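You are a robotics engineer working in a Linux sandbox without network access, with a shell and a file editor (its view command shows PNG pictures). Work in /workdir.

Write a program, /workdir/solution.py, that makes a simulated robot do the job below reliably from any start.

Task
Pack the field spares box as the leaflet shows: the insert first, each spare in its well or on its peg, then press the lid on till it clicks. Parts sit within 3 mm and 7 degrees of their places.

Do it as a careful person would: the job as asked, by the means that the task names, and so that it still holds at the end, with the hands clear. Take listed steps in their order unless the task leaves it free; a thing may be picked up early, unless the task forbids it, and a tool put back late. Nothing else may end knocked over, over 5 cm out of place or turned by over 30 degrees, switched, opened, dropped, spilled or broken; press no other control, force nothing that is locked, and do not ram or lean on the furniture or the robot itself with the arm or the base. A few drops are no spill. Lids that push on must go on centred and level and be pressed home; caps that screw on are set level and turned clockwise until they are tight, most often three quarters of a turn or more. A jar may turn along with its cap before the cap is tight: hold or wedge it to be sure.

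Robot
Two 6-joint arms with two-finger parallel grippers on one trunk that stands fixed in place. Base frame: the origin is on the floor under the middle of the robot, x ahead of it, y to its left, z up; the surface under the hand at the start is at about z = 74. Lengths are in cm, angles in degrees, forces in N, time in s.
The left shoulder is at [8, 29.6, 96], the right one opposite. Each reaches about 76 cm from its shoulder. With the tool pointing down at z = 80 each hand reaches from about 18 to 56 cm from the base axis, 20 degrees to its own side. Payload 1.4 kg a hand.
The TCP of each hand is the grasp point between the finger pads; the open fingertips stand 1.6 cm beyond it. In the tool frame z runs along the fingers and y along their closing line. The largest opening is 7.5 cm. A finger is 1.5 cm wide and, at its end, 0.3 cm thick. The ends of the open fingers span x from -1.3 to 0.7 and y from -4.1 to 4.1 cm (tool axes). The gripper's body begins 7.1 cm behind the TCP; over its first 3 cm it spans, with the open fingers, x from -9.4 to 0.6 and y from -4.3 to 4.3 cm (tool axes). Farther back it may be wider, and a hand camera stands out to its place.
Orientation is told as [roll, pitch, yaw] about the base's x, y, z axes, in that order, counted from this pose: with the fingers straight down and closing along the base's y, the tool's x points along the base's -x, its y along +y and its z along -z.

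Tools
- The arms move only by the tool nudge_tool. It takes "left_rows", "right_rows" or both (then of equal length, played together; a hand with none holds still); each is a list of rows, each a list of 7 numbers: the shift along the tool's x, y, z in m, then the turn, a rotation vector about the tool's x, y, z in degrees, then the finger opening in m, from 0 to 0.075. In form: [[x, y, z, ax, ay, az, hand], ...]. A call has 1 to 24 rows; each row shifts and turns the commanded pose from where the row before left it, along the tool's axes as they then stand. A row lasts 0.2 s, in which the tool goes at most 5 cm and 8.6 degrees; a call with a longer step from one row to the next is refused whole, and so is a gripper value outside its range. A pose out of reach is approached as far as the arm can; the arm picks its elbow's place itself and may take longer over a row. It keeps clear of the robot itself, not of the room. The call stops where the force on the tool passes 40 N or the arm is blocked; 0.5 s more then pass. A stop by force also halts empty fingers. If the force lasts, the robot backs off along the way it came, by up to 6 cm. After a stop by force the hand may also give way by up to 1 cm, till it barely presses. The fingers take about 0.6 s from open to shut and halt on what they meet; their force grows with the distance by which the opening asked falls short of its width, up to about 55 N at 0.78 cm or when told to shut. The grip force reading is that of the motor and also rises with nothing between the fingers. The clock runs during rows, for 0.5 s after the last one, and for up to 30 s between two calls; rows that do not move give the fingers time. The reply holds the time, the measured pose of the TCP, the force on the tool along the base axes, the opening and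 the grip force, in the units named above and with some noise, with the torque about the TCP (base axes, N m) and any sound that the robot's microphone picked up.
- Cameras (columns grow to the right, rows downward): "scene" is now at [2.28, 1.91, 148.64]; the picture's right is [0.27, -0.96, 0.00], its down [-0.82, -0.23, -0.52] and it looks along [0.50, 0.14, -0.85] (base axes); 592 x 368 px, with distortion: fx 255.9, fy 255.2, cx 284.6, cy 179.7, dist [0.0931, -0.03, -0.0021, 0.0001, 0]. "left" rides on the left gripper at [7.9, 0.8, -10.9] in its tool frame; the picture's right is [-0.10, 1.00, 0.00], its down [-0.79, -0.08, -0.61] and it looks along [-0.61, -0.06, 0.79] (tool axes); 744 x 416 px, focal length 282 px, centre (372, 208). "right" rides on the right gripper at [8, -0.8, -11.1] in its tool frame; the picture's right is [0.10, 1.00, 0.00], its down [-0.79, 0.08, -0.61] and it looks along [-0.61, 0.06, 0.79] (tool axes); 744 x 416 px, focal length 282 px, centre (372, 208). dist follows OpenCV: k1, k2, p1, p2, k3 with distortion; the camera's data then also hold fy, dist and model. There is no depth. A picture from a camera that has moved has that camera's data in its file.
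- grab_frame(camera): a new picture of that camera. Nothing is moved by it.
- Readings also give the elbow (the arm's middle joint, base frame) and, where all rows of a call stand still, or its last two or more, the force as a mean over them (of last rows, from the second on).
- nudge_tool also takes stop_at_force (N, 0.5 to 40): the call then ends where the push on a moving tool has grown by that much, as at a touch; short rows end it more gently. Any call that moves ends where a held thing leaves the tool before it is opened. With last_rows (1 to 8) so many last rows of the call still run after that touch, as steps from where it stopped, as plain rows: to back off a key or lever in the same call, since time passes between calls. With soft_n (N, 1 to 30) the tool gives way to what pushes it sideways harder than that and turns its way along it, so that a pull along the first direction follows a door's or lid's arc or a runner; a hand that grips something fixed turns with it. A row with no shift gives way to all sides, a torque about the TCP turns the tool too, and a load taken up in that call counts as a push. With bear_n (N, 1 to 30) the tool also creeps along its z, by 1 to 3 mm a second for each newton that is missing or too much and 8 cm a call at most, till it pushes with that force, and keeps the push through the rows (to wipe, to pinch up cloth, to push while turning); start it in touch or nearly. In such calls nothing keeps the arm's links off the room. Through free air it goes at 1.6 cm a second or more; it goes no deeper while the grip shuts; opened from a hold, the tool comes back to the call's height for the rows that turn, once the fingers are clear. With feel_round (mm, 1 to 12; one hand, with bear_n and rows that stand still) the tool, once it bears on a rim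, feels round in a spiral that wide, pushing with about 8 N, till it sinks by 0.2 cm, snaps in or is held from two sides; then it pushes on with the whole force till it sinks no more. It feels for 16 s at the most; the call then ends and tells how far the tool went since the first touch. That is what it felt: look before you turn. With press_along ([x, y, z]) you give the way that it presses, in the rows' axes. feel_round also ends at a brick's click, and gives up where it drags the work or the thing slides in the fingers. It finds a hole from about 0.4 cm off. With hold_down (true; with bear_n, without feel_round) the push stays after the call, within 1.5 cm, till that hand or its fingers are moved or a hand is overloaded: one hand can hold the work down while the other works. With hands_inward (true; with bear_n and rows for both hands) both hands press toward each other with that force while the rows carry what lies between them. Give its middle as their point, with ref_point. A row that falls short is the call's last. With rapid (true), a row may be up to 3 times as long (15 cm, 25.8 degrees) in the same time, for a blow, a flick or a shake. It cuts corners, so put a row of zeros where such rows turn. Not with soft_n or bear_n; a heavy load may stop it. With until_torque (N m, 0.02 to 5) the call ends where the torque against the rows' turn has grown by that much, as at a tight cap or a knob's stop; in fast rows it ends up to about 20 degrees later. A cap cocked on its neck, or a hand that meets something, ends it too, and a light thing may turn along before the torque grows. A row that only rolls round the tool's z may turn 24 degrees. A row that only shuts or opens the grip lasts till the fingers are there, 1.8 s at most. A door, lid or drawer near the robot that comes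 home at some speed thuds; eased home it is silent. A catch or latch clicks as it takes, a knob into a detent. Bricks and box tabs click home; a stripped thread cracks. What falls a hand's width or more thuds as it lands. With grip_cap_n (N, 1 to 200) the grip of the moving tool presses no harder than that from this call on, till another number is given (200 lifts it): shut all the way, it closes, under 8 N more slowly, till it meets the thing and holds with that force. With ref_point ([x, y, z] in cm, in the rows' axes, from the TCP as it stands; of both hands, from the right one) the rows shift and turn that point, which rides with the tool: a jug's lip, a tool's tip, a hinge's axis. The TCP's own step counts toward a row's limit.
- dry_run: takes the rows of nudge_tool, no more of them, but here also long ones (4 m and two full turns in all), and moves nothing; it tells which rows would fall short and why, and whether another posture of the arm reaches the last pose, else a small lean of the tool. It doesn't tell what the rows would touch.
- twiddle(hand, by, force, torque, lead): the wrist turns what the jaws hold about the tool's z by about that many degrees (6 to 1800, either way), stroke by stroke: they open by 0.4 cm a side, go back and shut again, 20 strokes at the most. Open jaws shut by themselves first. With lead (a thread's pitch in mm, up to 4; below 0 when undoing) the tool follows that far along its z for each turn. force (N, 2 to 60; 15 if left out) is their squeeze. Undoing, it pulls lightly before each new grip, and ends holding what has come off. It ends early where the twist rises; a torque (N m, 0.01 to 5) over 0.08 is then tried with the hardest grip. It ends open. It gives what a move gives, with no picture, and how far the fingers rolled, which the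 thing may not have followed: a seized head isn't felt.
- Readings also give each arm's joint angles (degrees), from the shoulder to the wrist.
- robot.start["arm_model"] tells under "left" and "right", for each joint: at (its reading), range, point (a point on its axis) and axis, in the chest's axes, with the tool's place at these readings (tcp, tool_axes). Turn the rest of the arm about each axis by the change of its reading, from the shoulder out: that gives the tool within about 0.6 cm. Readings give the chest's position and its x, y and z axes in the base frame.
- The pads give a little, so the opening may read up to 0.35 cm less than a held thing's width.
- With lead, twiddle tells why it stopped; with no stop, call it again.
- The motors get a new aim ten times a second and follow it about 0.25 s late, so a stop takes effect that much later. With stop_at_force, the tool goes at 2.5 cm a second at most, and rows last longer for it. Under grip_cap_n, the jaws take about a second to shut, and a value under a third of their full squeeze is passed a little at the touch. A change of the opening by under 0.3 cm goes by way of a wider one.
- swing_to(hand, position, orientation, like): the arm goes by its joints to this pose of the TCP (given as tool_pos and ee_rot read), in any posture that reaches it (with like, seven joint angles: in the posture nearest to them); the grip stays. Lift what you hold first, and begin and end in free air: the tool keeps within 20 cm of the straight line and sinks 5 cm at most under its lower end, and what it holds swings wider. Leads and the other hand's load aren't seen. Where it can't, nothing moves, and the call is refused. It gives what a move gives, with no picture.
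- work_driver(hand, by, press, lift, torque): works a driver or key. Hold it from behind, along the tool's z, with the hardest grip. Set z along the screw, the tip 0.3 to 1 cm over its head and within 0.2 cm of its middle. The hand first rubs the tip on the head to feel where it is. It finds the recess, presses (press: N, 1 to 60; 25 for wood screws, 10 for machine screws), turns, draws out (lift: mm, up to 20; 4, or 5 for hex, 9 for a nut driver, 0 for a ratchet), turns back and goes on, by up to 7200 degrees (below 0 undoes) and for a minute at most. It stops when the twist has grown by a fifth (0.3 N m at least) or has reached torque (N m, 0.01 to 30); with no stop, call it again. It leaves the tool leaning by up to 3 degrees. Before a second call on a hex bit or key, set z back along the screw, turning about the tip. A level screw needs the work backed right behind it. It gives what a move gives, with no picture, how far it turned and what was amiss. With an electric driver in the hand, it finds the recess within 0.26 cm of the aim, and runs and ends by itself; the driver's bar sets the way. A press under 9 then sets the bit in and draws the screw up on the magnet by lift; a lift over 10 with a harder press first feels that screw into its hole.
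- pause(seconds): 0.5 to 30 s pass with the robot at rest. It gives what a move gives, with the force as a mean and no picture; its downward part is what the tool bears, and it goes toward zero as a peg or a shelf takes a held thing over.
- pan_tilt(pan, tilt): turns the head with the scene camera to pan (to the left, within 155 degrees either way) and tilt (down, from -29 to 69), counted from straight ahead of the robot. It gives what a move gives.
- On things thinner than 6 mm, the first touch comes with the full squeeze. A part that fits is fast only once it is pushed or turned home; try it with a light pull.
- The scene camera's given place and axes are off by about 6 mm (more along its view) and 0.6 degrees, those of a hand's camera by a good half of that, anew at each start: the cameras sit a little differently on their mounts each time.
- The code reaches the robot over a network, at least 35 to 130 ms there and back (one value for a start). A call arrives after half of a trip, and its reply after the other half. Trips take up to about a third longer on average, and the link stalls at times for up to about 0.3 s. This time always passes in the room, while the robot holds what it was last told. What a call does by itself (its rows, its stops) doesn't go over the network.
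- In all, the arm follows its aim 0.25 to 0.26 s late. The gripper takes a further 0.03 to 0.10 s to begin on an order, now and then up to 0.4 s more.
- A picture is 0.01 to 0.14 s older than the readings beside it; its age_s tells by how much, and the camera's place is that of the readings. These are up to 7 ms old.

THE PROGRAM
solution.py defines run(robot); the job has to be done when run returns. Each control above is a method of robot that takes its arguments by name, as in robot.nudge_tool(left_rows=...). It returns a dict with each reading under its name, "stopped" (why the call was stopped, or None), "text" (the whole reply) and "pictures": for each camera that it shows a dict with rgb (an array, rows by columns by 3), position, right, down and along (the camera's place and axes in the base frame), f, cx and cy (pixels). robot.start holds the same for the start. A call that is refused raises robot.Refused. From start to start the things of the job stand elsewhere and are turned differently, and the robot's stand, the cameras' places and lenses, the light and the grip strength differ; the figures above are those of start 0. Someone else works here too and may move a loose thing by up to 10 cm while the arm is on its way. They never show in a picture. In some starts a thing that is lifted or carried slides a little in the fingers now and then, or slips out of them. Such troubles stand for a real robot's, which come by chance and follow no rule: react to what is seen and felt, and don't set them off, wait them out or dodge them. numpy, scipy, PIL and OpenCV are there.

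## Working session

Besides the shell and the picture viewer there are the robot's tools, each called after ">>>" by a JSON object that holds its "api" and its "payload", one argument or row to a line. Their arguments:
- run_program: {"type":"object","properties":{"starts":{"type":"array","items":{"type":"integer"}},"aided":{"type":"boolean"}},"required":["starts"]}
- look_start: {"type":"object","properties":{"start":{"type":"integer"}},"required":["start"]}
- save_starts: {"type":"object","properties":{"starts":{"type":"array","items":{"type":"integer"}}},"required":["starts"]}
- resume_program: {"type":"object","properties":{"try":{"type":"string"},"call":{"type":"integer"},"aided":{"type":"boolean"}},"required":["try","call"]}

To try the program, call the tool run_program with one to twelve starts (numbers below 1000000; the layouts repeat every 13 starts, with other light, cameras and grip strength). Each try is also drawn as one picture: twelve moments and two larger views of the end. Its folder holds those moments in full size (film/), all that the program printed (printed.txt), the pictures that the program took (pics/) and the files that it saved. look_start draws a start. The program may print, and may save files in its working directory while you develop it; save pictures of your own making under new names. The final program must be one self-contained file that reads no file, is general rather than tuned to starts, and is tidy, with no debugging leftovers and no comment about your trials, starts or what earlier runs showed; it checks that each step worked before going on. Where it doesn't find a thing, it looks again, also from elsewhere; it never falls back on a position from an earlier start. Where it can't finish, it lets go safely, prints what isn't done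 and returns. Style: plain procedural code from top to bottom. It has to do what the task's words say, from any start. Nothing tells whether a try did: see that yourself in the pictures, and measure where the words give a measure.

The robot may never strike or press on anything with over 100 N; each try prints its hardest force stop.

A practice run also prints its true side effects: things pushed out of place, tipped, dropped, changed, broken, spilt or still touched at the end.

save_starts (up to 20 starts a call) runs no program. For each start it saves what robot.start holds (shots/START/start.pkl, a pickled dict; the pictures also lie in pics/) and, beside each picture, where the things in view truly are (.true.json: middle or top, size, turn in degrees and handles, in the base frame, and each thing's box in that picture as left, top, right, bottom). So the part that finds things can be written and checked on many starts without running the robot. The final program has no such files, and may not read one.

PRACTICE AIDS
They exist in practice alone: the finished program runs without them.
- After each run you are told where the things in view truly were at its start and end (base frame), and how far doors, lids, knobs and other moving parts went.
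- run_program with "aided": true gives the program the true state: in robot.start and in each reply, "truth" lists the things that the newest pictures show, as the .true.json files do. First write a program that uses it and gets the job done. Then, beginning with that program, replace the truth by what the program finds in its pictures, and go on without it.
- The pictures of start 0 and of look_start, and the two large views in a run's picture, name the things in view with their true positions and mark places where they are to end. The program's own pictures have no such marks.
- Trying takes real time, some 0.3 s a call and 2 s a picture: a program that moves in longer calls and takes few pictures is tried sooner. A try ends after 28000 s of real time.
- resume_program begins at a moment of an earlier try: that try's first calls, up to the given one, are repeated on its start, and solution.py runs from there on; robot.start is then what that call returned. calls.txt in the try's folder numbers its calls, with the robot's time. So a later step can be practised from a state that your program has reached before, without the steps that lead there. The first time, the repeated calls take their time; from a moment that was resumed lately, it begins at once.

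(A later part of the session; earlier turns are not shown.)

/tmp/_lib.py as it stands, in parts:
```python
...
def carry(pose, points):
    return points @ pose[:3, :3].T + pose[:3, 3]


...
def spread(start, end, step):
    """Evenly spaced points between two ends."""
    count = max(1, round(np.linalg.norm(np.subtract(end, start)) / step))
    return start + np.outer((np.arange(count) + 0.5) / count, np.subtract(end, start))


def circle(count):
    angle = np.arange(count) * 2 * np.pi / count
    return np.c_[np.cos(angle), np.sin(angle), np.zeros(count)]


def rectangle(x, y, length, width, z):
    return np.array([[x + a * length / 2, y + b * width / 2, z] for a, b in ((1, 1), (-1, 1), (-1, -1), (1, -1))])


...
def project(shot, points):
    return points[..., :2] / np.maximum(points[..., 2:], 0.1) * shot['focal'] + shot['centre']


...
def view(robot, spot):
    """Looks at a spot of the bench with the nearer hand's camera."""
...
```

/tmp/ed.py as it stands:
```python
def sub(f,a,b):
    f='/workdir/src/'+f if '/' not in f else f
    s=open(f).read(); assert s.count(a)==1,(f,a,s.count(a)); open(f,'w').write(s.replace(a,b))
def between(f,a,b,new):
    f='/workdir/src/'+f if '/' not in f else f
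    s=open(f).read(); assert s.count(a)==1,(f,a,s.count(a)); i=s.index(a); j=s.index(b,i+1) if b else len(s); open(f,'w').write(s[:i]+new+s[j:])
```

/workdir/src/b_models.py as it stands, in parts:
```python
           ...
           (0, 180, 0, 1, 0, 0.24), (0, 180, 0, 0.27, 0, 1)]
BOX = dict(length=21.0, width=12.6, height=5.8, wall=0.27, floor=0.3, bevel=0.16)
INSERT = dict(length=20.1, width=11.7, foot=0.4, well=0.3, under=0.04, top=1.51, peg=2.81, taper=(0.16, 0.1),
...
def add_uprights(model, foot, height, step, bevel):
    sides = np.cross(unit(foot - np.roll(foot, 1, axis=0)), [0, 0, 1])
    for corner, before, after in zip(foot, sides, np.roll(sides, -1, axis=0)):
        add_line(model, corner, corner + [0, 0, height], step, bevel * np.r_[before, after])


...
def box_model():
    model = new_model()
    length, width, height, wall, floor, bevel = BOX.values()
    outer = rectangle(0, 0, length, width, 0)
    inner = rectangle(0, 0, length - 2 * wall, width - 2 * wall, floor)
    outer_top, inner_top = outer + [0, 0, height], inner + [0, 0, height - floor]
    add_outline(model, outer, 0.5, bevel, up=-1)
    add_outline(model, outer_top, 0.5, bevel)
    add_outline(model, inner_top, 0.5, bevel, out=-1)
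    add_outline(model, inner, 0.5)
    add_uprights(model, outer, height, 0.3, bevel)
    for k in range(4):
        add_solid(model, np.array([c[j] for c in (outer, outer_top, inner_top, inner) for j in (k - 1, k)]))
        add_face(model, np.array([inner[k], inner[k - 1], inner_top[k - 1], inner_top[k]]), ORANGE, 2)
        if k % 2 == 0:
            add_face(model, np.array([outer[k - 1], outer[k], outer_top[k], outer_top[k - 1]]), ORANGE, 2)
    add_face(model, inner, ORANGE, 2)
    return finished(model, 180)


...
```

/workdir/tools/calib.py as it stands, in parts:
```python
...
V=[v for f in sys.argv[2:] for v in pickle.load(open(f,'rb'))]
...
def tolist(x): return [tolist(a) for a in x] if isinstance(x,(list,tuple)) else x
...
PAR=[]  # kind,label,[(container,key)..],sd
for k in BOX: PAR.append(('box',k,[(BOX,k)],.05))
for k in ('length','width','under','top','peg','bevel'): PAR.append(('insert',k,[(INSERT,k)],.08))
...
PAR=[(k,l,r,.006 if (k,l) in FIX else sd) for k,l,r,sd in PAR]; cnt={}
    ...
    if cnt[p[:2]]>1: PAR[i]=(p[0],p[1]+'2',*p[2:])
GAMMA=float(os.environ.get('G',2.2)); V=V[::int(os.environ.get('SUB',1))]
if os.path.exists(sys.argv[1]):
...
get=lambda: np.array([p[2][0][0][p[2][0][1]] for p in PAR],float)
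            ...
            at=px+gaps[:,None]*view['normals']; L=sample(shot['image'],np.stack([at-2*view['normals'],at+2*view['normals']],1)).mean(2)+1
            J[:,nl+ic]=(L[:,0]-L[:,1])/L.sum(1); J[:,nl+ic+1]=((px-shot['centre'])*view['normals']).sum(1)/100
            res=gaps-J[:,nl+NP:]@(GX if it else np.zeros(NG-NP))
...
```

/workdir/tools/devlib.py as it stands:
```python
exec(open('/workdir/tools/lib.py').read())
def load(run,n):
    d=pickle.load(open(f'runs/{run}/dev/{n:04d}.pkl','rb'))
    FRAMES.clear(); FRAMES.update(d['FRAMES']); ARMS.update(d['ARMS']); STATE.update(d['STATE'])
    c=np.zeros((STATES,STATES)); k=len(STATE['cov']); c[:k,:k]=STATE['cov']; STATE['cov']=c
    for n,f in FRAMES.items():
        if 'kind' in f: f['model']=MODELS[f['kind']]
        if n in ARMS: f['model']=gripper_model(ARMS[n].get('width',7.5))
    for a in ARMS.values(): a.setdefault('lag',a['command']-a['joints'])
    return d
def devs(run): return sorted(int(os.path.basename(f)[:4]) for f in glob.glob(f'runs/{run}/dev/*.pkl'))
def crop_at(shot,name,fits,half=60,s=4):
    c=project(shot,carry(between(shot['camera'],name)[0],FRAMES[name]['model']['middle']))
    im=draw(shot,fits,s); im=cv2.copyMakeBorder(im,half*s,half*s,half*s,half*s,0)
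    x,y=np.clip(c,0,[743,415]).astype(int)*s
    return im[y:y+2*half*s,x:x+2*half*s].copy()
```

View /workdir/view/a.png

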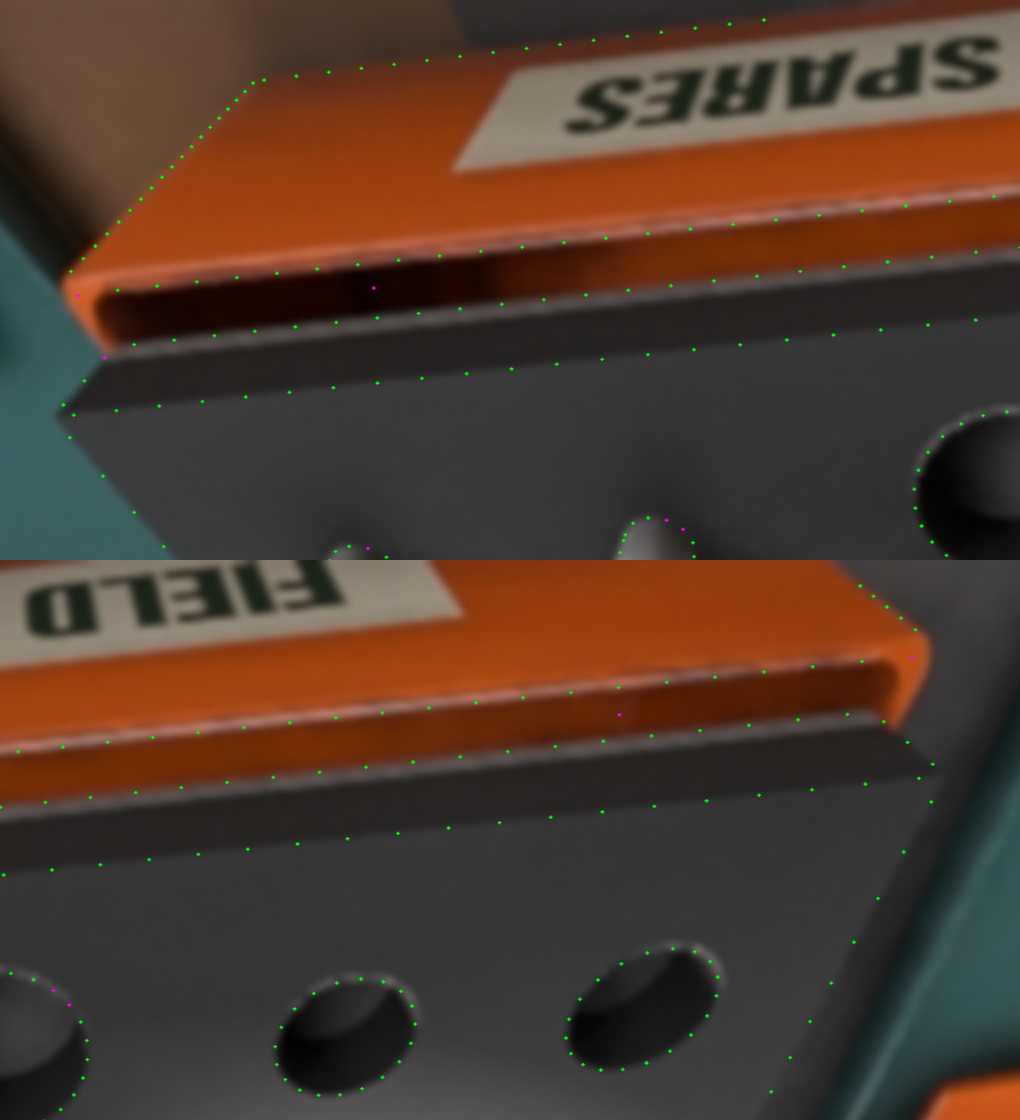

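```bash
cd /workdir; export OMP_NUM_THREADS=1 OPENBLAS_NUM_THREADS=1; python3 - <<'EOF'
exec(open('/tmp/ed.py').read())
f='b_models.py'
sub(f,"floor=0.3, bevel=0.16)","floor=0.3, bevel=0.14, corner=0.45)")
sub(f,"floor, bevel = BOX.values()","floor, bevel, corner = BOX.values()")
sub(f,"add_uprights(model, outer, height, 0.3, bevel)","add_uprights(model, outer, height, 0.3, corner)")
f='/workdir/tools/calib.py'
sub(f,"for k in BOX: PAR.append(('box',k,[(BOX,k)],.05))","for k in BOX: PAR.append(('box',k,[(BOX,k)],.3 if k=='corner' else .05))")
sub(f,"J[:,nl+ic+1]=((px-shot['centre'])*view['normals']).sum(1)/100","J[:,nl+ic+1]=((px-shot['centre'])*view['normals']).sum(1)/100*(((px-shot['centre'])**2).sum(1)/282**2 if os.environ.get('K1') else 1)")
sub(f,"float(os.environ.get('G',2.2)); V=V[::int(os.environ.get('SUB',1))]","float(os.environ.get('G',2.3)); V=V[int(os.environ.get('OFF',0))::int(os.environ.get('SUB',1))]")
EOF
rm -f /tmp/p4.json /tmp/p5.json; (SUB=2 IT=4 python3 tools/calib.py /tmp/p4.json /tmp/p1.json.pkl > /tmp/c2.txt 2>&1 & OFF=1 SUB=2 IT=4 K1=1 FSD=1 python3 tools/calib.py /tmp/p5.json /tmp/p1.json.pkl > /tmp/c3.txt 2>&1; wait); tail -13 /tmp/c2.txt; tail -13 /tmp/c3.txt
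```

```text
3 box:0.87(0.56) insert:0.87(0.28) lid:0.90(0.25) pot:0.91(0.26) oil:0.79(0.20) reel:0.87(0.27) primer:0.86(0.19) filter:0.79(0.18) nut:0.86(0.30) sprocket:0.95(0.25)
box 142 length=20.996 width=12.601 height=5.794 wall=0.264 floor=0.263 bevel=0.164 corner=0.400
insert 103 length=20.098 width=11.702 under=0.025 top=1.503 peg=2.804 bevel=0.176 taper0=0.173 taper1=0.099 rib0=0.006 rib1=-0.309 rib2=3.380 rib3=0.984 rib4=4.001 potx=7.198 poty=2.791 potr=1.858 oilx=-1.799 oily=3.400 oilr=1.369 reelx=-6.994 reely=2.596 reelr=2.159 primerx=-0.388 primery=-3.601 primerr=1.161 filterx=-7.985 filtery=-3.395 filterr=0.810 filterx2=-4.586 filtery2=-3.396 filterr2=0.813 nutx=4.010 nuty=-3.406 nutr=0.422 nutx2=7.807 nuty2=-3.406 nutr2=0.423 sprocketx=2.605 sprockety=3.402 sprocketr=0.746
lid 54 length=21.002 width=12.597 under=0.859 top=0.921 bevel=0.117(10) handle_bevel=0.262(12) handle2=5.925 handle3=1.375(10) handle4=2.697
pot 64 r0=1.810 z0=0.111 r1=1.800 z1=2.197 r2=1.752 z2=3.195
oil 39 r0=1.292 z0=0.095 r1=1.287 z1=2.713 r2=1.162(18) z2=2.840(19) r3=0.855 z3=3.123 r4=0.828 z4=4.000
reel 65 r0=2.063 z0=0.070 r1=2.065 z1=0.429 r2=2.074 z2=2.781 r3=2.062 z3=3.101
primer 57 r0=1.103 z0=0.068(12) r1=1.057 z1=1.460(11) r2=1.029 r3=0.971 z3=2.273(24) r4=0.841(11) z4=2.672(32) r5=0.668(17) z5=2.986(28) r6=0.290(20) z6=3.070(40) z7=3.110(40)
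filter 57 r0=0.732 z0=0.047(9) r1=0.733 z1=0.495 r2=0.746 z2=2.390 r3=0.699 z3=2.899 r4=0.251 r5=0.198 z5=3.700
nut 44 flats=1.709 height=1.602 hole=0.483
sprocket 17 r0=1.638 z0=-0.011 r1=1.650 z1=1.301 r2=0.817
[('start0', 'left'), ('start0', 'right'), ('start12', 'left'), ('start2', 'left'), ('start2', 'right'), ('start4', 'left'), ('start4', 'right')] [[ 0.13  0.14  0.1  -0.    0.28  0.07 -0.13]
 [-0.   -0.    0.   -0.    0.   -0.    0.  ]]
3 box:0.88(0.37) insert:0.87(0.27) lid:0.91(0.26) pot:0.91(0.26) oil:0.78(0.29) reel:0.86(0.29) primer:0.74(0.25) filter:0.79(0.35) nut:0.84(0.37) sprocket:0.90(0.14)
box 151 length=20.997 width=12.605 height=5.793 wall=0.272 floor=0.307 bevel=0.175 corner=0.413
insert 118 length=20.097 width=11.698 under=0.033 top=1.508 peg=2.808 bevel=0.177(9) taper0=0.179 taper1=0.099 rib0=0.004 rib1=-0.303 rib2=3.385 rib3=0.982 rib4=4.001 potx=7.200 poty=2.796 potr=1.856 oilx=-1.797 oily=3.400 oilr=1.364 reelx=-6.995 reely=2.598 reelr=2.157 primerx=-0.392 primery=-3.597 primerr=1.160 filterx=-7.986 filtery=-3.392 filterr=0.812 filterx2=-4.588 filtery2=-3.394 filterr2=0.813 nutx=4.008 nuty=-3.402 nutr=0.422 nutx2=7.805 nuty2=-3.402 nutr2=0.422 sprocketx=2.603 sprockety=3.404 sprocketr=0.747
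lid 54 length=20.998 width=12.600 under=0.862 top=0.913 bevel=0.117(10) handle_bevel=0.268(12) handle2=5.939 handle3=1.361(10) handle4=2.695
pot 58 r0=1.804 z0=0.111 r1=1.799 z1=2.198 r2=1.751 z2=3.198
oil 41 r0=1.296 z0=0.092(9) r1=1.286 z1=2.708 r2=1.170(17) z2=2.839(18) r3=0.852 z3=3.127 r4=0.827 z4=3.999
reel 69 r0=2.060 z0=0.062 r1=2.066 z1=0.427 r2=2.077 z2=2.786 r3=2.062 z3=3.102
primer 53 r0=1.100 z0=0.050(13) r1=1.064 z1=1.447(12) r2=1.030 r3=0.976 z3=2.253(23) r4=0.836(10) z4=2.690(23) r5=0.671 z5=2.955(11) r6=0.290(20) z6=3.070(40) z7=3.110(40)
filter 51 r0=0.740 z0=0.059(9) r1=0.735 z1=0.490 r2=0.744 z2=2.383 r3=0.698 z3=2.897 r4=0.250 r5=0.199 z5=3.699
nut 40 flats=1.712 height=1.600 hole=0.482
sprocket 12 r0=1.637 z0=-0.014 r1=1.644 z1=1.301 r2=0.817
[('start0', 'left'), ('start0', 'right'), ('start12', 'left'), ('start2', 'left'), ('start2', 'right'), ('start4', 'left'), ('start4', 'right')] [[ 0.13  0.15  0.14  0.06  0.43  0.05  0.1 ]
 [ 0.08  0.16 -0.13  0.08  0.04  0.    0.14]]
```

```bash
cd /workdir; export OMP_NUM_THREADS=1 OPENBLAS_NUM_THREADS=1; cat > /tmp/t7.py <<'EOF'
exec(open('/workdir/tools/devlib.py').read())
V=pickle.load(open('/tmp/p4.json.pkl','rb'))+pickle.load(open('/tmp/p5.json.pkl','rb')); C=[]
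for v in V:
    if 'lid' in v['obj']:
        p=v['picture']; shot=dict(focal=np.array([p['f']]*2),centre=np.array([p['cx'],p['cy']])-.5); pose=v['obj']['lid']['pose']
        for c in list(rectangle(0,0,21,12.6,.9))+[[2.5,0,2.5]]:
            P=carry(pose,np.array(c)); u=project(shot,P)
            if 40<u[0]<700 and 30<u[1]<260 and P[2]>3: C.append((P[2],v['run'],v['n'],u,v,c))
C.sort(key=lambda c:c[0]); ims=[]; cnt={}
for z,run,n,u,v,c in C:
    key=run,c[2],v['obj']['lid']['parent']; cnt[key]=cnt.get(key,0)+1
    if cnt[key]>1 or len(ims)==12: continue
    p=v['picture']; shot=dict(focal=np.array([p['f']]*2),centre=np.array([p['cx'],p['cy']])-.5); h=33; x,y=u.astype(int)
    im=cv2.copyMakeBorder(np.asarray(p['rgb'])[:,:,::-1],h,h,h,h,0)[y:y+2*h,x:x+2*h]; im=cv2.resize((255*(im/255.)**.7).astype(np.uint8),None,fx=6,fy=6,interpolation=cv2.INTER_CUBIC)
    for R,col in((rectangle(0,0,21,12.6,.9),(0,255,0)),(rectangle(0,0,21,12.6,.6),(255,0,0)),(rectangle(0,0,6,1.4,2.7),(0,255,0)),(rectangle(0,0,6,1.4,.9),(255,0,0))):
        for k in range(4):
            for q in project(shot,carry(v['obj']['lid']['pose'],spread(R[k-1],R[k],.3))): cv2.circle(im,tuple(((q-[x-h,y-h]+.5)*6).astype(int).tolist()),1,col,-1)
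    ims.append(im); print(run,n,round(z,1),key[2],end='; ')
while len(ims)%4: ims.append(ims[0]*0)
cv2.imwrite('view/a.png',np.vstack([np.hstack(ims[i:i+4]) for i in range(0,len(ims),4)]))
EOF
python3 /tmp/t7.py
```

```text
018_start0 130 7.6 left; 019_start0 36 8.7 None; 019_start0 60 9.1 left; 016_start0 22 9.3 None; 016_start0 45 10.2 left; 019_start0 100 10.9 box; 011_start4 28 13.4 None; 016_start0 36 14.6 left; 018_start0 114 14.7 left; 019_start0 36 14.8 None; 016_start0 22 14.9 None; 019_start0 56 15.1 left; 
```

View /workdir/view/a.png

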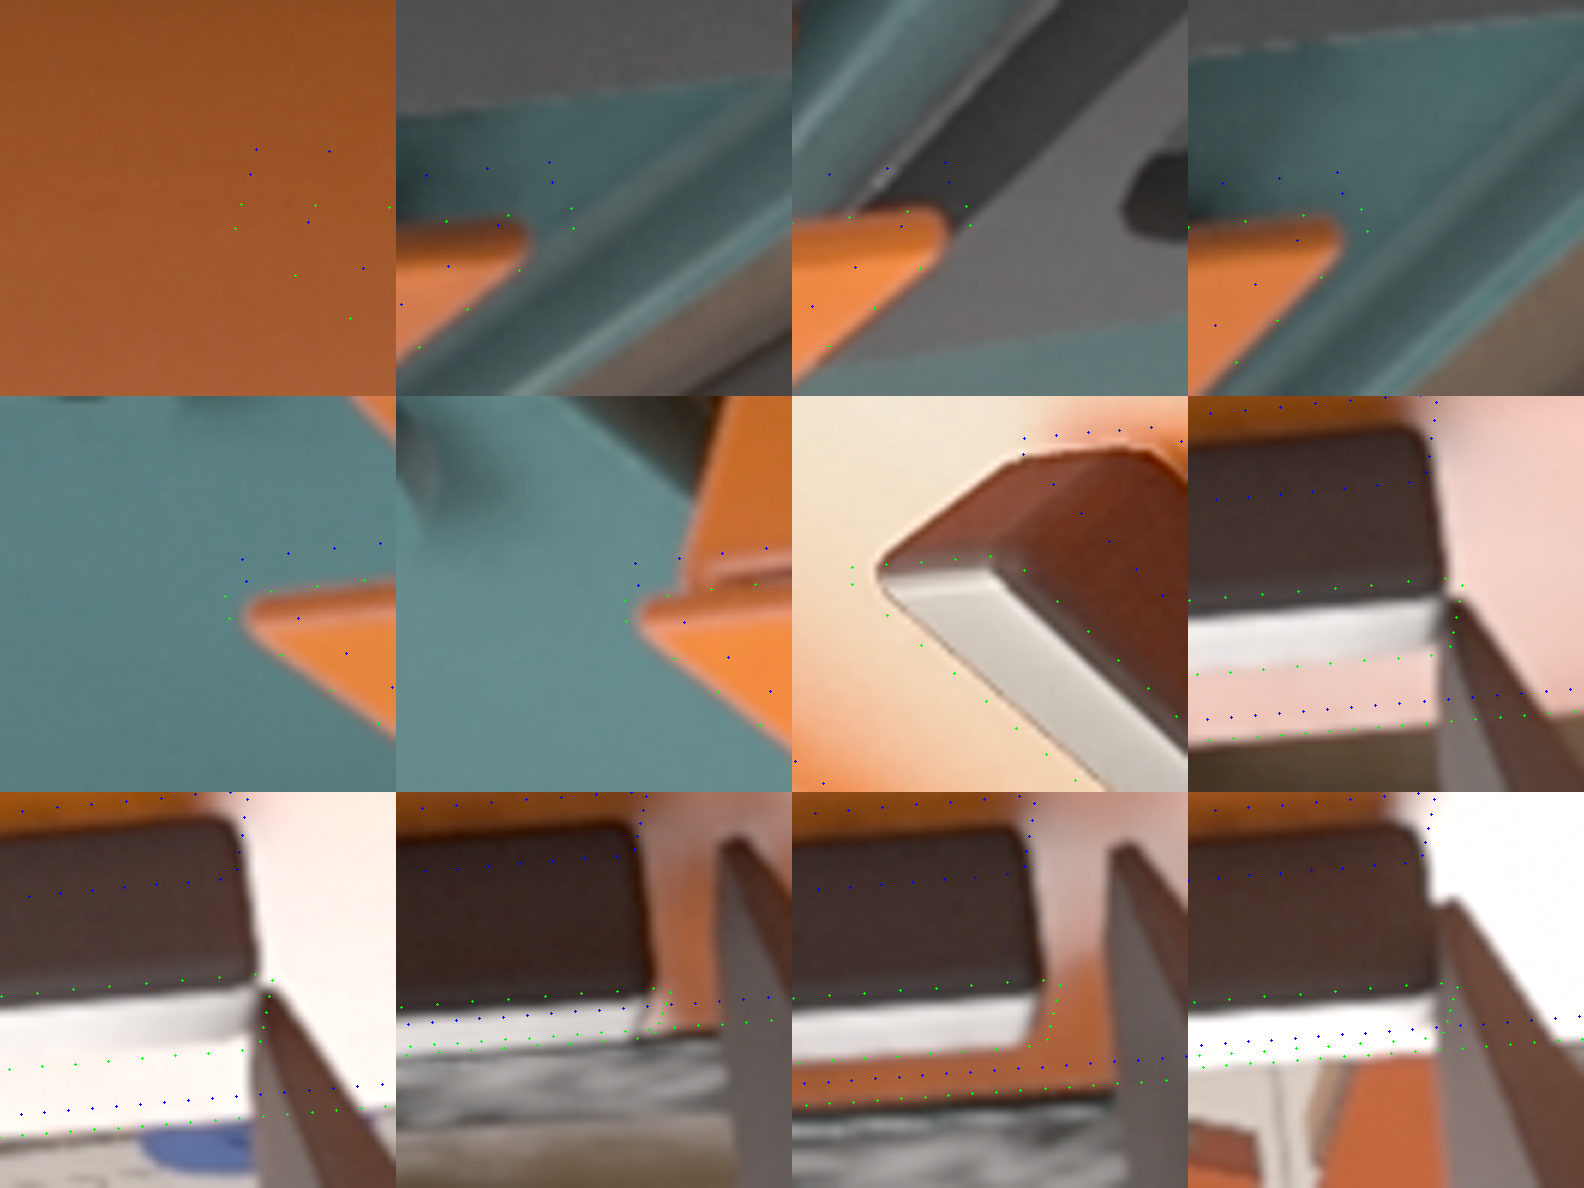

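```bash
cd /workdir; wc -l src/*.py; cat src/a_geometry.py src/b_models.py
```

```text
  117 src/a_geometry.py
  237 src/b_models.py
  154 src/c_filter.py
  217 src/d_vision.py
   92 src/e_seeing.py
  131 src/f_finding.py
  254 src/g_motion.py
  228 src/h_plan.py
  254 src/j_handle.py
  185 src/k_job.py
 1869 total
"""Pack the field spares box: the insert, the nine spares, then the lid.

Lengths are in cm and joint angles in degrees; poses are 4 x 4 matrices.
Outline models of the things are fitted to every picture. A Kalman filter joins
the fits into one estimate of the things, the cameras and the arms' errors.
"""
import functools
import itertools

import cv2
import numpy as np
from scipy.spatial import ConvexHull
from scipy.spatial.transform import Rotation

# ---------------------------------------------------------------- geometry

TABLE = 74.0
TRAY_FLOOR = 0.4
SIDE = {'left': 1, 'right': -1}
DOWN = np.diag([-1.0, 1.0, -1.0, 1.0])
JOINT_LOW = np.array([-148, -88, 2, -88, 2, -118])
JOINT_HIGH = np.array([173, 118, 175, 88, 178, 118])
UPPER_ARM, FOREARM, FOREARM_BEND = 26.4, np.hypot(24.5, 6), np.arctan2(6, 24.5)


def unit(v):
    return v / (np.linalg.norm(v, axis=-1, keepdims=True) + 1e-12)


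def shift(x=0.0, y=0.0, z=0.0):
    pose = np.eye(4)
    pose[:3, 3] = x, y, z
    return pose


def turn(axis, degrees):
    return as_pose(np.r_[0, 0, 0, np.eye(3)['xyz'.index(axis)] * np.radians(degrees)])


def as_pose(step):
    """The pose for a shift and a rotation vector (radians)."""
    pose = shift(*step[:3])
    pose[:3, :3] = cv2.Rodrigues(np.array(step[3:], float))[0]
    return pose


def as_step(pose):
    return np.r_[pose[:3, 3], Rotation.from_matrix(pose[:3, :3]).as_rotvec()]


def inverse(pose):
    back = np.eye(4)
    back[:3, :3] = pose[:3, :3].T
    back[:3, 3] = -pose[:3, 3] @ pose[:3, :3]
    return back


def carry(pose, points):
    return points @ pose[:3, :3].T + pose[:3, 3]


def adjoint(pose):
    """Turns a small step in a pose's own axes into a twist in its parent's."""
    matrix = np.zeros((6, 6))
    matrix[:3, :3] = matrix[3:, 3:] = pose[:3, :3]
    matrix[:3, 3:] = np.cross(pose[:3, 3], pose[:3, :3].T).T
    return matrix


def heading(pose):
    return np.degrees(np.arctan2(pose[1, 0], pose[0, 0]))


def lean(pose):
    return np.degrees(np.arccos(np.clip(pose[2, 2], -1, 1)))


def tool_pose(position, yaw, tilt, roll=0.0):
    """Fingers down, leaning by tilt toward yaw, with the camera on the near side."""
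    return shift(*position) @ turn('z', yaw) @ turn('y', -tilt) @ DOWN @ turn('z', roll)


def arm_chain(hand, joints):
    """The tool's pose, and each joint's axis and a point on it."""
    side = SIDE[hand]
    axes = np.array([[0, 0, -side], [0, 1, 0], [0, 1, 0], [0, 1, 0], [side, 0, 0], [0, 0, side]], float)
    links = [(6, 30 * side, 96), (2, 0, 0), (0, 0, UPPER_ARM), (24.5, 0, 6), (0, 0, -7.4), (0, 0, 0)]
    angles = np.radians(joints - np.array([0, 0, 90, 90, 90, 0]))
    pose, points = np.eye(4), np.zeros((6, 3))
    for j in range(6):
        pose = pose @ as_pose(np.r_[links[j], axes[j] * angles[j]])
        axes[j], points[j] = pose[:3, :3] @ axes[j], pose[:3, 3]
    return pose @ shift(-4.4, 0, -16.63) @ DOWN, axes, points


def joints_for(hand, poses):
    """Joint angles for one tool pose or an array of them; NaN beyond the arm's length."""
    side = SIDE[hand]
    x_axis, y_axis, z_axis, place = (poses[..., :3, k] for k in range(4))
    wrist = place - 16.63 * z_axis - 4.4 * x_axis - [6, 30 * side, 96]
    azimuth = np.arctan2(wrist[..., 1], wrist[..., 0])
    cos, sin = np.cos(azimuth), np.sin(azimuth)
    out_z = cos * z_axis[..., 0] + sin * z_axis[..., 1]
    across_x, across_y, across_z = (cos * a[..., 1] - sin * a[..., 0] for a in (x_axis, y_axis, z_axis))
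    pitch = np.arctan2(-out_z, -z_axis[..., 2])
    out = np.hypot(wrist[..., 0], wrist[..., 1]) - 2 + 7.4 * np.sin(pitch)
    up = wrist[..., 2] + 7.4 * np.cos(pitch)
    fold = (out ** 2 + up ** 2 - UPPER_ARM ** 2 - FOREARM ** 2) / (2 * UPPER_ARM * FOREARM)
    bend = np.arccos(np.where(np.abs(fold) < 1, fold, np.nan))
    shoulder = np.arctan2(out, up) - np.arctan2(FOREARM * np.sin(bend), UPPER_ARM + FOREARM * np.cos(bend))
    elbow = bend + FOREARM_BEND
    return np.degrees(np.stack([
        -side * azimuth, shoulder, elbow, np.pi + pitch - shoulder - elbow,
        np.pi / 2 + side * np.arcsin(np.clip(across_z, -1, 1)),
        side * np.arctan2(-across_x, across_y)], axis=-1))


# ---------------------------------------------------------------- models
# A model has creases (points with their direction and, if rounded, the normals of their two faces times the
# radius), skin (points with their normal, colour and whether the surface is curved) and convex solids (planes).

ANY, ORANGE, RED, YELLOW, GREEN, BLUE, TEAL, PALE, DARK, GREY = range(10)
# Hue, half its range, then the ranges of saturation and brightness, for each colour from ORANGE on.
COLOURS = [(17, 11, 0.5, 1, 0.35, 1), (3, 10, 0.55, 1, 0.2, 1), (49, 9, 0.5, 1, 0.45, 1), (118, 30, 0.15, 1, 0.2, 1),
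           (222, 20, 0.2, 1, 0.25, 1), (178, 28, 0.15, 1, 0.15, 1), (0, 180, 0, 0.42, 0.35, 1),
           (0, 180, 0, 1, 0, 0.24), (0, 180, 0, 0.27, 0, 1)]
BOX = dict(length=21.0, width=12.6, height=5.8, wall=0.27, floor=0.3, bevel=0.14, corner=0.45)
INSERT = dict(length=20.1, width=11.7, foot=0.4, well=0.3, under=0.04, top=1.51, peg=2.81, taper=(0.16, 0.1),
              rib=(0, -0.3, 3.39, 0.97, 4.0), bevel=0.15)
LID = dict(length=21.0, width=12.6, plug=0.6, under=0.76, top=0.94, bevel=0.16, handle=(0, 0, 5.93, 1.3, 2.7),
           handle_bevel=0.2)
# Each spare's seat in the leaflet's order: kind, x and y on the insert, radius of the well or peg.
SEATS = [
    ('pot', 7.2, 2.8, 1.86), ('oil', -1.8, 3.4, 1.36), ('reel', -7.0, 2.6, 2.16),
    ('primer', -0.4, -3.6, 1.16), ('filter', -8.0, -3.4, 0.81), ('filter', -4.6, -3.4, 0.81),
    ('nut', 4.0, -3.4, 0.42), ('nut', 7.8, -3.4, 0.42), ('sprocket', 2.6, 3.4, 0.75)]
ON_PEG = ('nut', 'sprocket')
# Turned shapes from the foot up: radius, height, and the colour up to the next point.
PROFILES = {
    'pot': [(1.8, 0.11, PALE), (1.8, 2.2, GREEN), (1.76, 3.2, GREEN), (0, 3.2, ANY)],
    'oil': [(1.3, 0.1, RED), (1.29, 2.71, RED), (1.16, 2.85, RED), (0.85, 3.12, PALE), (0.83, 4.0, PALE), (0, 4.0, ANY)],
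    'reel': [(2.07, 0.08, BLUE), (2.07, 0.42, PALE), (2.08, 2.79, BLUE), (2.07, 3.1, BLUE), (0, 3.1, ANY)],
    'primer': [(1.1, 0.06, DARK), (1.1, 1.39, ANY), (1.0, 1.39, YELLOW), (0.99, 2.24, YELLOW), (0.85, 2.66, YELLOW),
               (0.65, 2.94, YELLOW), (0.29, 3.07, YELLOW), (0, 3.11, ANY)],
    'filter': [(0.74, 0.05, DARK), (0.74, 0.48, PALE), (0.74, 2.39, DARK), (0.71, 2.89, GREY), (0.24, 2.89, ANY),
               (0.2, 3.7, ANY), (0, 3.7, ANY)],
    'sprocket': [(1.65, 0, DARK), (1.65, 1.3, GREY), (0.81, 1.3, DARK), (0, 1.3, ANY)]}
NUT = dict(flats=1.7, height=1.6, hole=0.48)
# A finger from its tip back: z, its two edges along x, and its thickness.
FINGER = [(1.55, -0.43, 0.72, 0.24), (-1.05, -2.4, 0.72, 0.67), (-4.4, -4.8, 0.72, 2.0), (-7.1, -7.0, 0.72, 2.1)]
OPEN = 7.5


def new_model():
    return dict(creases=[], skin=[], solids=[])


def spread(start, end, step):
    """Evenly spaced points between two ends."""
    count = max(1, round(np.linalg.norm(np.subtract(end, start)) / step))
    return start + np.outer((np.arange(count) + 0.5) / count, np.subtract(end, start))


def circle(count):
    angle = np.arange(count) * 2 * np.pi / count
    return np.c_[np.cos(angle), np.sin(angle), np.zeros(count)]


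def rectangle(x, y, length, width, z):
    return np.array([[x + a * length / 2, y + b * width / 2, z] for a, b in ((1, 1), (-1, 1), (-1, -1), (1, -1))])


def add_line(model, start, end, step, faces=np.zeros(6)):
    points = spread(start, end, step)
    model['creases'].append(np.c_[points, np.tile(np.r_[unit(np.subtract(end, start)), faces], (len(points), 1))])


def add_outline(model, corners, step, bevel=0.0, out=1, up=1):
    """A level outline, rounded off toward its outer (or inner) side and its top (or underside)."""
    for start, end in zip(corners, np.roll(corners, -1, axis=0)):
        add_line(model, start, end, step, bevel * np.r_[np.cross(unit(end - start), [0, 0, out]), 0, 0, up])


def add_uprights(model, foot, height, step, bevel):
    sides = np.cross(unit(foot - np.roll(foot, 1, axis=0)), [0, 0, 1])
    for corner, before, after in zip(foot, sides, np.roll(sides, -1, axis=0)):
        add_line(model, corner, corner + [0, 0, height], step, bevel * np.r_[before, after])


def add_circle(model, centre, radius):
    ring = circle(int(np.clip(radius * 24, 12, 36)))
    model['creases'].append(np.c_[centre + radius * ring, np.cross([0, 0, 1], ring), np.zeros((len(ring), 6))])


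def add_skin(model, points, normals, colour, curved=False):
    ones = np.ones((len(points), 1))
    model['skin'].append(np.c_[points, ones * normals, ones * colour, ones * curved])


def add_face(model, corners, colour, step):
    """Colour samples on a rectangle whose corners run anticlockwise seen from outside."""
    along, across = corners[1] - corners[0], corners[3] - corners[0]
    points = spread(corners[0], corners[1], step)[:, None] + spread(np.zeros(3), across, step)
    add_skin(model, points.reshape(-1, 3), unit(np.cross(along, across)), colour)


def add_solid(model, corners):
    model['solids'].append(np.unique(ConvexHull(corners).equations.round(6), axis=0))
    model.setdefault('corners', []).append(corners)


def add_prism(model, foot, height, colour, step, bevel=0.0):
    top = foot + [0, 0, height]
    add_solid(model, np.r_[foot, top])
    add_outline(model, foot, step, bevel, up=-1)
    add_outline(model, top, step, bevel)
    add_uprights(model, foot, height, step, bevel)
    for k in range(len(foot)):
        add_face(model, np.array([foot[k - 1], foot[k], top[k], top[k - 1]]), colour, 3 * step)


def add_turned(model, profile, x=0.0, y=0.0):
    ring, last = circle(36), None
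    for (r0, z0, colour), (r1, z1, _) in zip(profile, profile[1:]):
        slope = unit(np.array([z1 - z0, r0 - r1]))
        if last is None or colour != last[1] or slope @ last[0] < 0.8:
            add_circle(model, [x, y, z0], r0)
        last = slope, colour
        for r, z in spread((r0, z0), (r1, z1), 0.25):
            add_skin(model, [x, y, z] + r * ring, slope[0] * ring + [0, 0, slope[1]], colour, slope[0] > 0.1)
        if z1 > z0:
            add_solid(model, np.r_[[x, y, z0] + r0 * ring[::3], [x, y, z1] + r1 * ring[::3]])


def finished(model, symmetry):
    """Packs a model into arrays. It looks the same after a turn by symmetry degrees (0: any turn)."""
    planes = np.tile([0.0, 0.0, 0.0, -1.0], (len(model['solids']), max(map(len, model['solids'])), 1))
    for k, solid in enumerate(model['solids']):
        planes[k, :len(solid)] = solid
    corners = np.vstack(model['corners'])
    low, high = corners.min(0), corners.max(0)
    middle = (low + high) / 2
    return dict(creases=np.vstack(model['creases']), skin=np.vstack(model['skin'] or [np.zeros((0, 8))]),
                planes=planes, size=high - low, middle=middle, symmetry=symmetry,
                radius=np.linalg.norm(corners - middle, axis=1).max())


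def box_model():
    model = new_model()
    length, width, height, wall, floor, bevel, corner = BOX.values()
    outer = rectangle(0, 0, length, width, 0)
    inner = rectangle(0, 0, length - 2 * wall, width - 2 * wall, floor)
    outer_top, inner_top = outer + [0, 0, height], inner + [0, 0, height - floor]
    add_outline(model, outer, 0.5, bevel, up=-1)
    add_outline(model, outer_top, 0.5, bevel)
    add_outline(model, inner_top, 0.5, bevel, out=-1)
    add_outline(model, inner, 0.5)
    add_uprights(model, outer, height, 0.3, corner)
    for k in range(4):
        add_solid(model, np.array([c[j] for c in (outer, outer_top, inner_top, inner) for j in (k - 1, k)]))
        add_face(model, np.array([inner[k], inner[k - 1], inner_top[k - 1], inner_top[k]]), ORANGE, 2)
        if k % 2 == 0:
            add_face(model, np.array([outer[k - 1], outer[k], outer_top[k], outer_top[k - 1]]), ORANGE, 2)
    add_face(model, inner, ORANGE, 2)
    return finished(model, 180)


def insert_model():
    model = new_model()
    length, width, under, top, peg = (INSERT[key] for key in ('length', 'width', 'under', 'top', 'peg'))
    add_prism(model, rectangle(0, 0, length, width, under), top - under, DARK, 0.5)
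    add_face(model, rectangle(0, 0, length, width, top), GREY, 1.5)
    add_prism(model, rectangle(*INSERT['rib'][:4], top), INSERT['rib'][4] - top, DARK, 0.4, INSERT['bevel'])
    for kind, x, y, radius in SEATS:
        if kind in ON_PEG:
            down, inward = INSERT['taper']
            add_turned(model, [(radius, top, ANY), (radius, peg - down, ANY), (radius - inward, peg, ANY), (0, peg, ANY)], x, y)
        else:
            add_circle(model, [x, y, top], radius)
    return finished(model, 360)


def lid_model():
    model = new_model()
    length, width, under, top = LID['length'], LID['width'], LID['under'], LID['top']
    add_prism(model, rectangle(0, 0, length, width, under), top - under, ORANGE, 0.5, LID['bevel'])
    add_face(model, rectangle(0, 0, length, width, top), ORANGE, 1.5)
    add_solid(model, np.vstack([rectangle(0, 0, length - 2 * BOX['wall'], width - 2 * BOX['wall'], z) for z in (0, under)]))
    add_prism(model, rectangle(*LID['handle'][:4], top), LID['handle'][4] - top, DARK, 0.3, LID['handle_bevel'])
    return finished(model, 180)


def tray_model(length, width, rings=()):
    model = new_model()
    outer = rectangle(0, 0, length, width, 0)
    inner = rectangle(0, 0, length - 1, width - 1, TRAY_FLOOR)
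    outer_top, inner_top = outer + [0, 0, 1.2], inner + [0, 0, 1.2 - TRAY_FLOOR]
    for outline in (outer, outer_top - [0, 0, 0.1], inner):
        add_outline(model, outline, 0.7)
    for k in range(4):
        add_solid(model, np.array([c[j] for c in (outer, outer_top, inner_top, inner) for j in (k - 1, k)]))
        add_skin(model, spread(inner_top[k - 1], inner_top[k], 1.5) * [1.02, 1.02, 1], [0, 0, 1], TEAL)
    add_solid(model, np.r_[inner, inner - [0, 0, TRAY_FLOOR]])
    for x, y in rings:
        add_turned(model, [(1.1, TRAY_FLOOR, ANY), (1.1, 1.2, ANY), (0, 1.2, ANY)], x, y)
    if rings:
        add_face(model, inner, TEAL, 3)
    return finished(model, 360 if rings else 180)


def nut_model():
    model = new_model()
    flats, height, hole = NUT.values()
    add_prism(model, carry(turn('z', 30), circle(6)) * flats / np.sqrt(3), height, ANY, 0.2)
    add_circle(model, [0, 0, height], hole)
    add_skin(model, circle(12) * (hole + flats / 2) / 2 + [0, 0, height], [0, 0, 1], GREY)
    return finished(model, 60)


def turned_model(profile):
    model = new_model()
    add_turned(model, profile)
    return finished(model, 0)


def finger_sections(opening, side):
    return np.array([[[x, side * (opening / 2 + y), z] for x, y in ((back, 0), (front, 0), (front, thick), (back, thick))]
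                     for z, back, front, thick in FINGER])


def gripper_model(opening):
    model = new_model()
    for side in (1, -1):
        sections = finger_sections(opening, side)
        add_outline(model, sections[0], 0.15)
        for k in range(len(sections) - 1):
            add_solid(model, sections[k:k + 2].reshape(-1, 3))
            if k < 2:
                add_line(model, sections[k, 0], sections[k + 1, 0], 0.2)
                add_line(model, sections[k, 2], sections[k + 1, 2], 0.2)
    add_solid(model, np.r_[rectangle(-4.4, 0, 10, 11, -6.6), rectangle(-4.4, 0, 10, 11, -14)])
    return finished(model, 360)


def all_models():
    models = {kind: turned_model(profile) for kind, profile in PROFILES.items()}
    models.update(box=box_model(), insert=insert_model(), lid=lid_model(), nut=nut_model())
    models['lid tray'] = tray_model(23.7, 28.7)
    models['picking tray'] = tray_model(21.7, 21.7, [(-7.25, -7.25), (-2.35, -7.25)])
    return models


MODELS = all_models()
```

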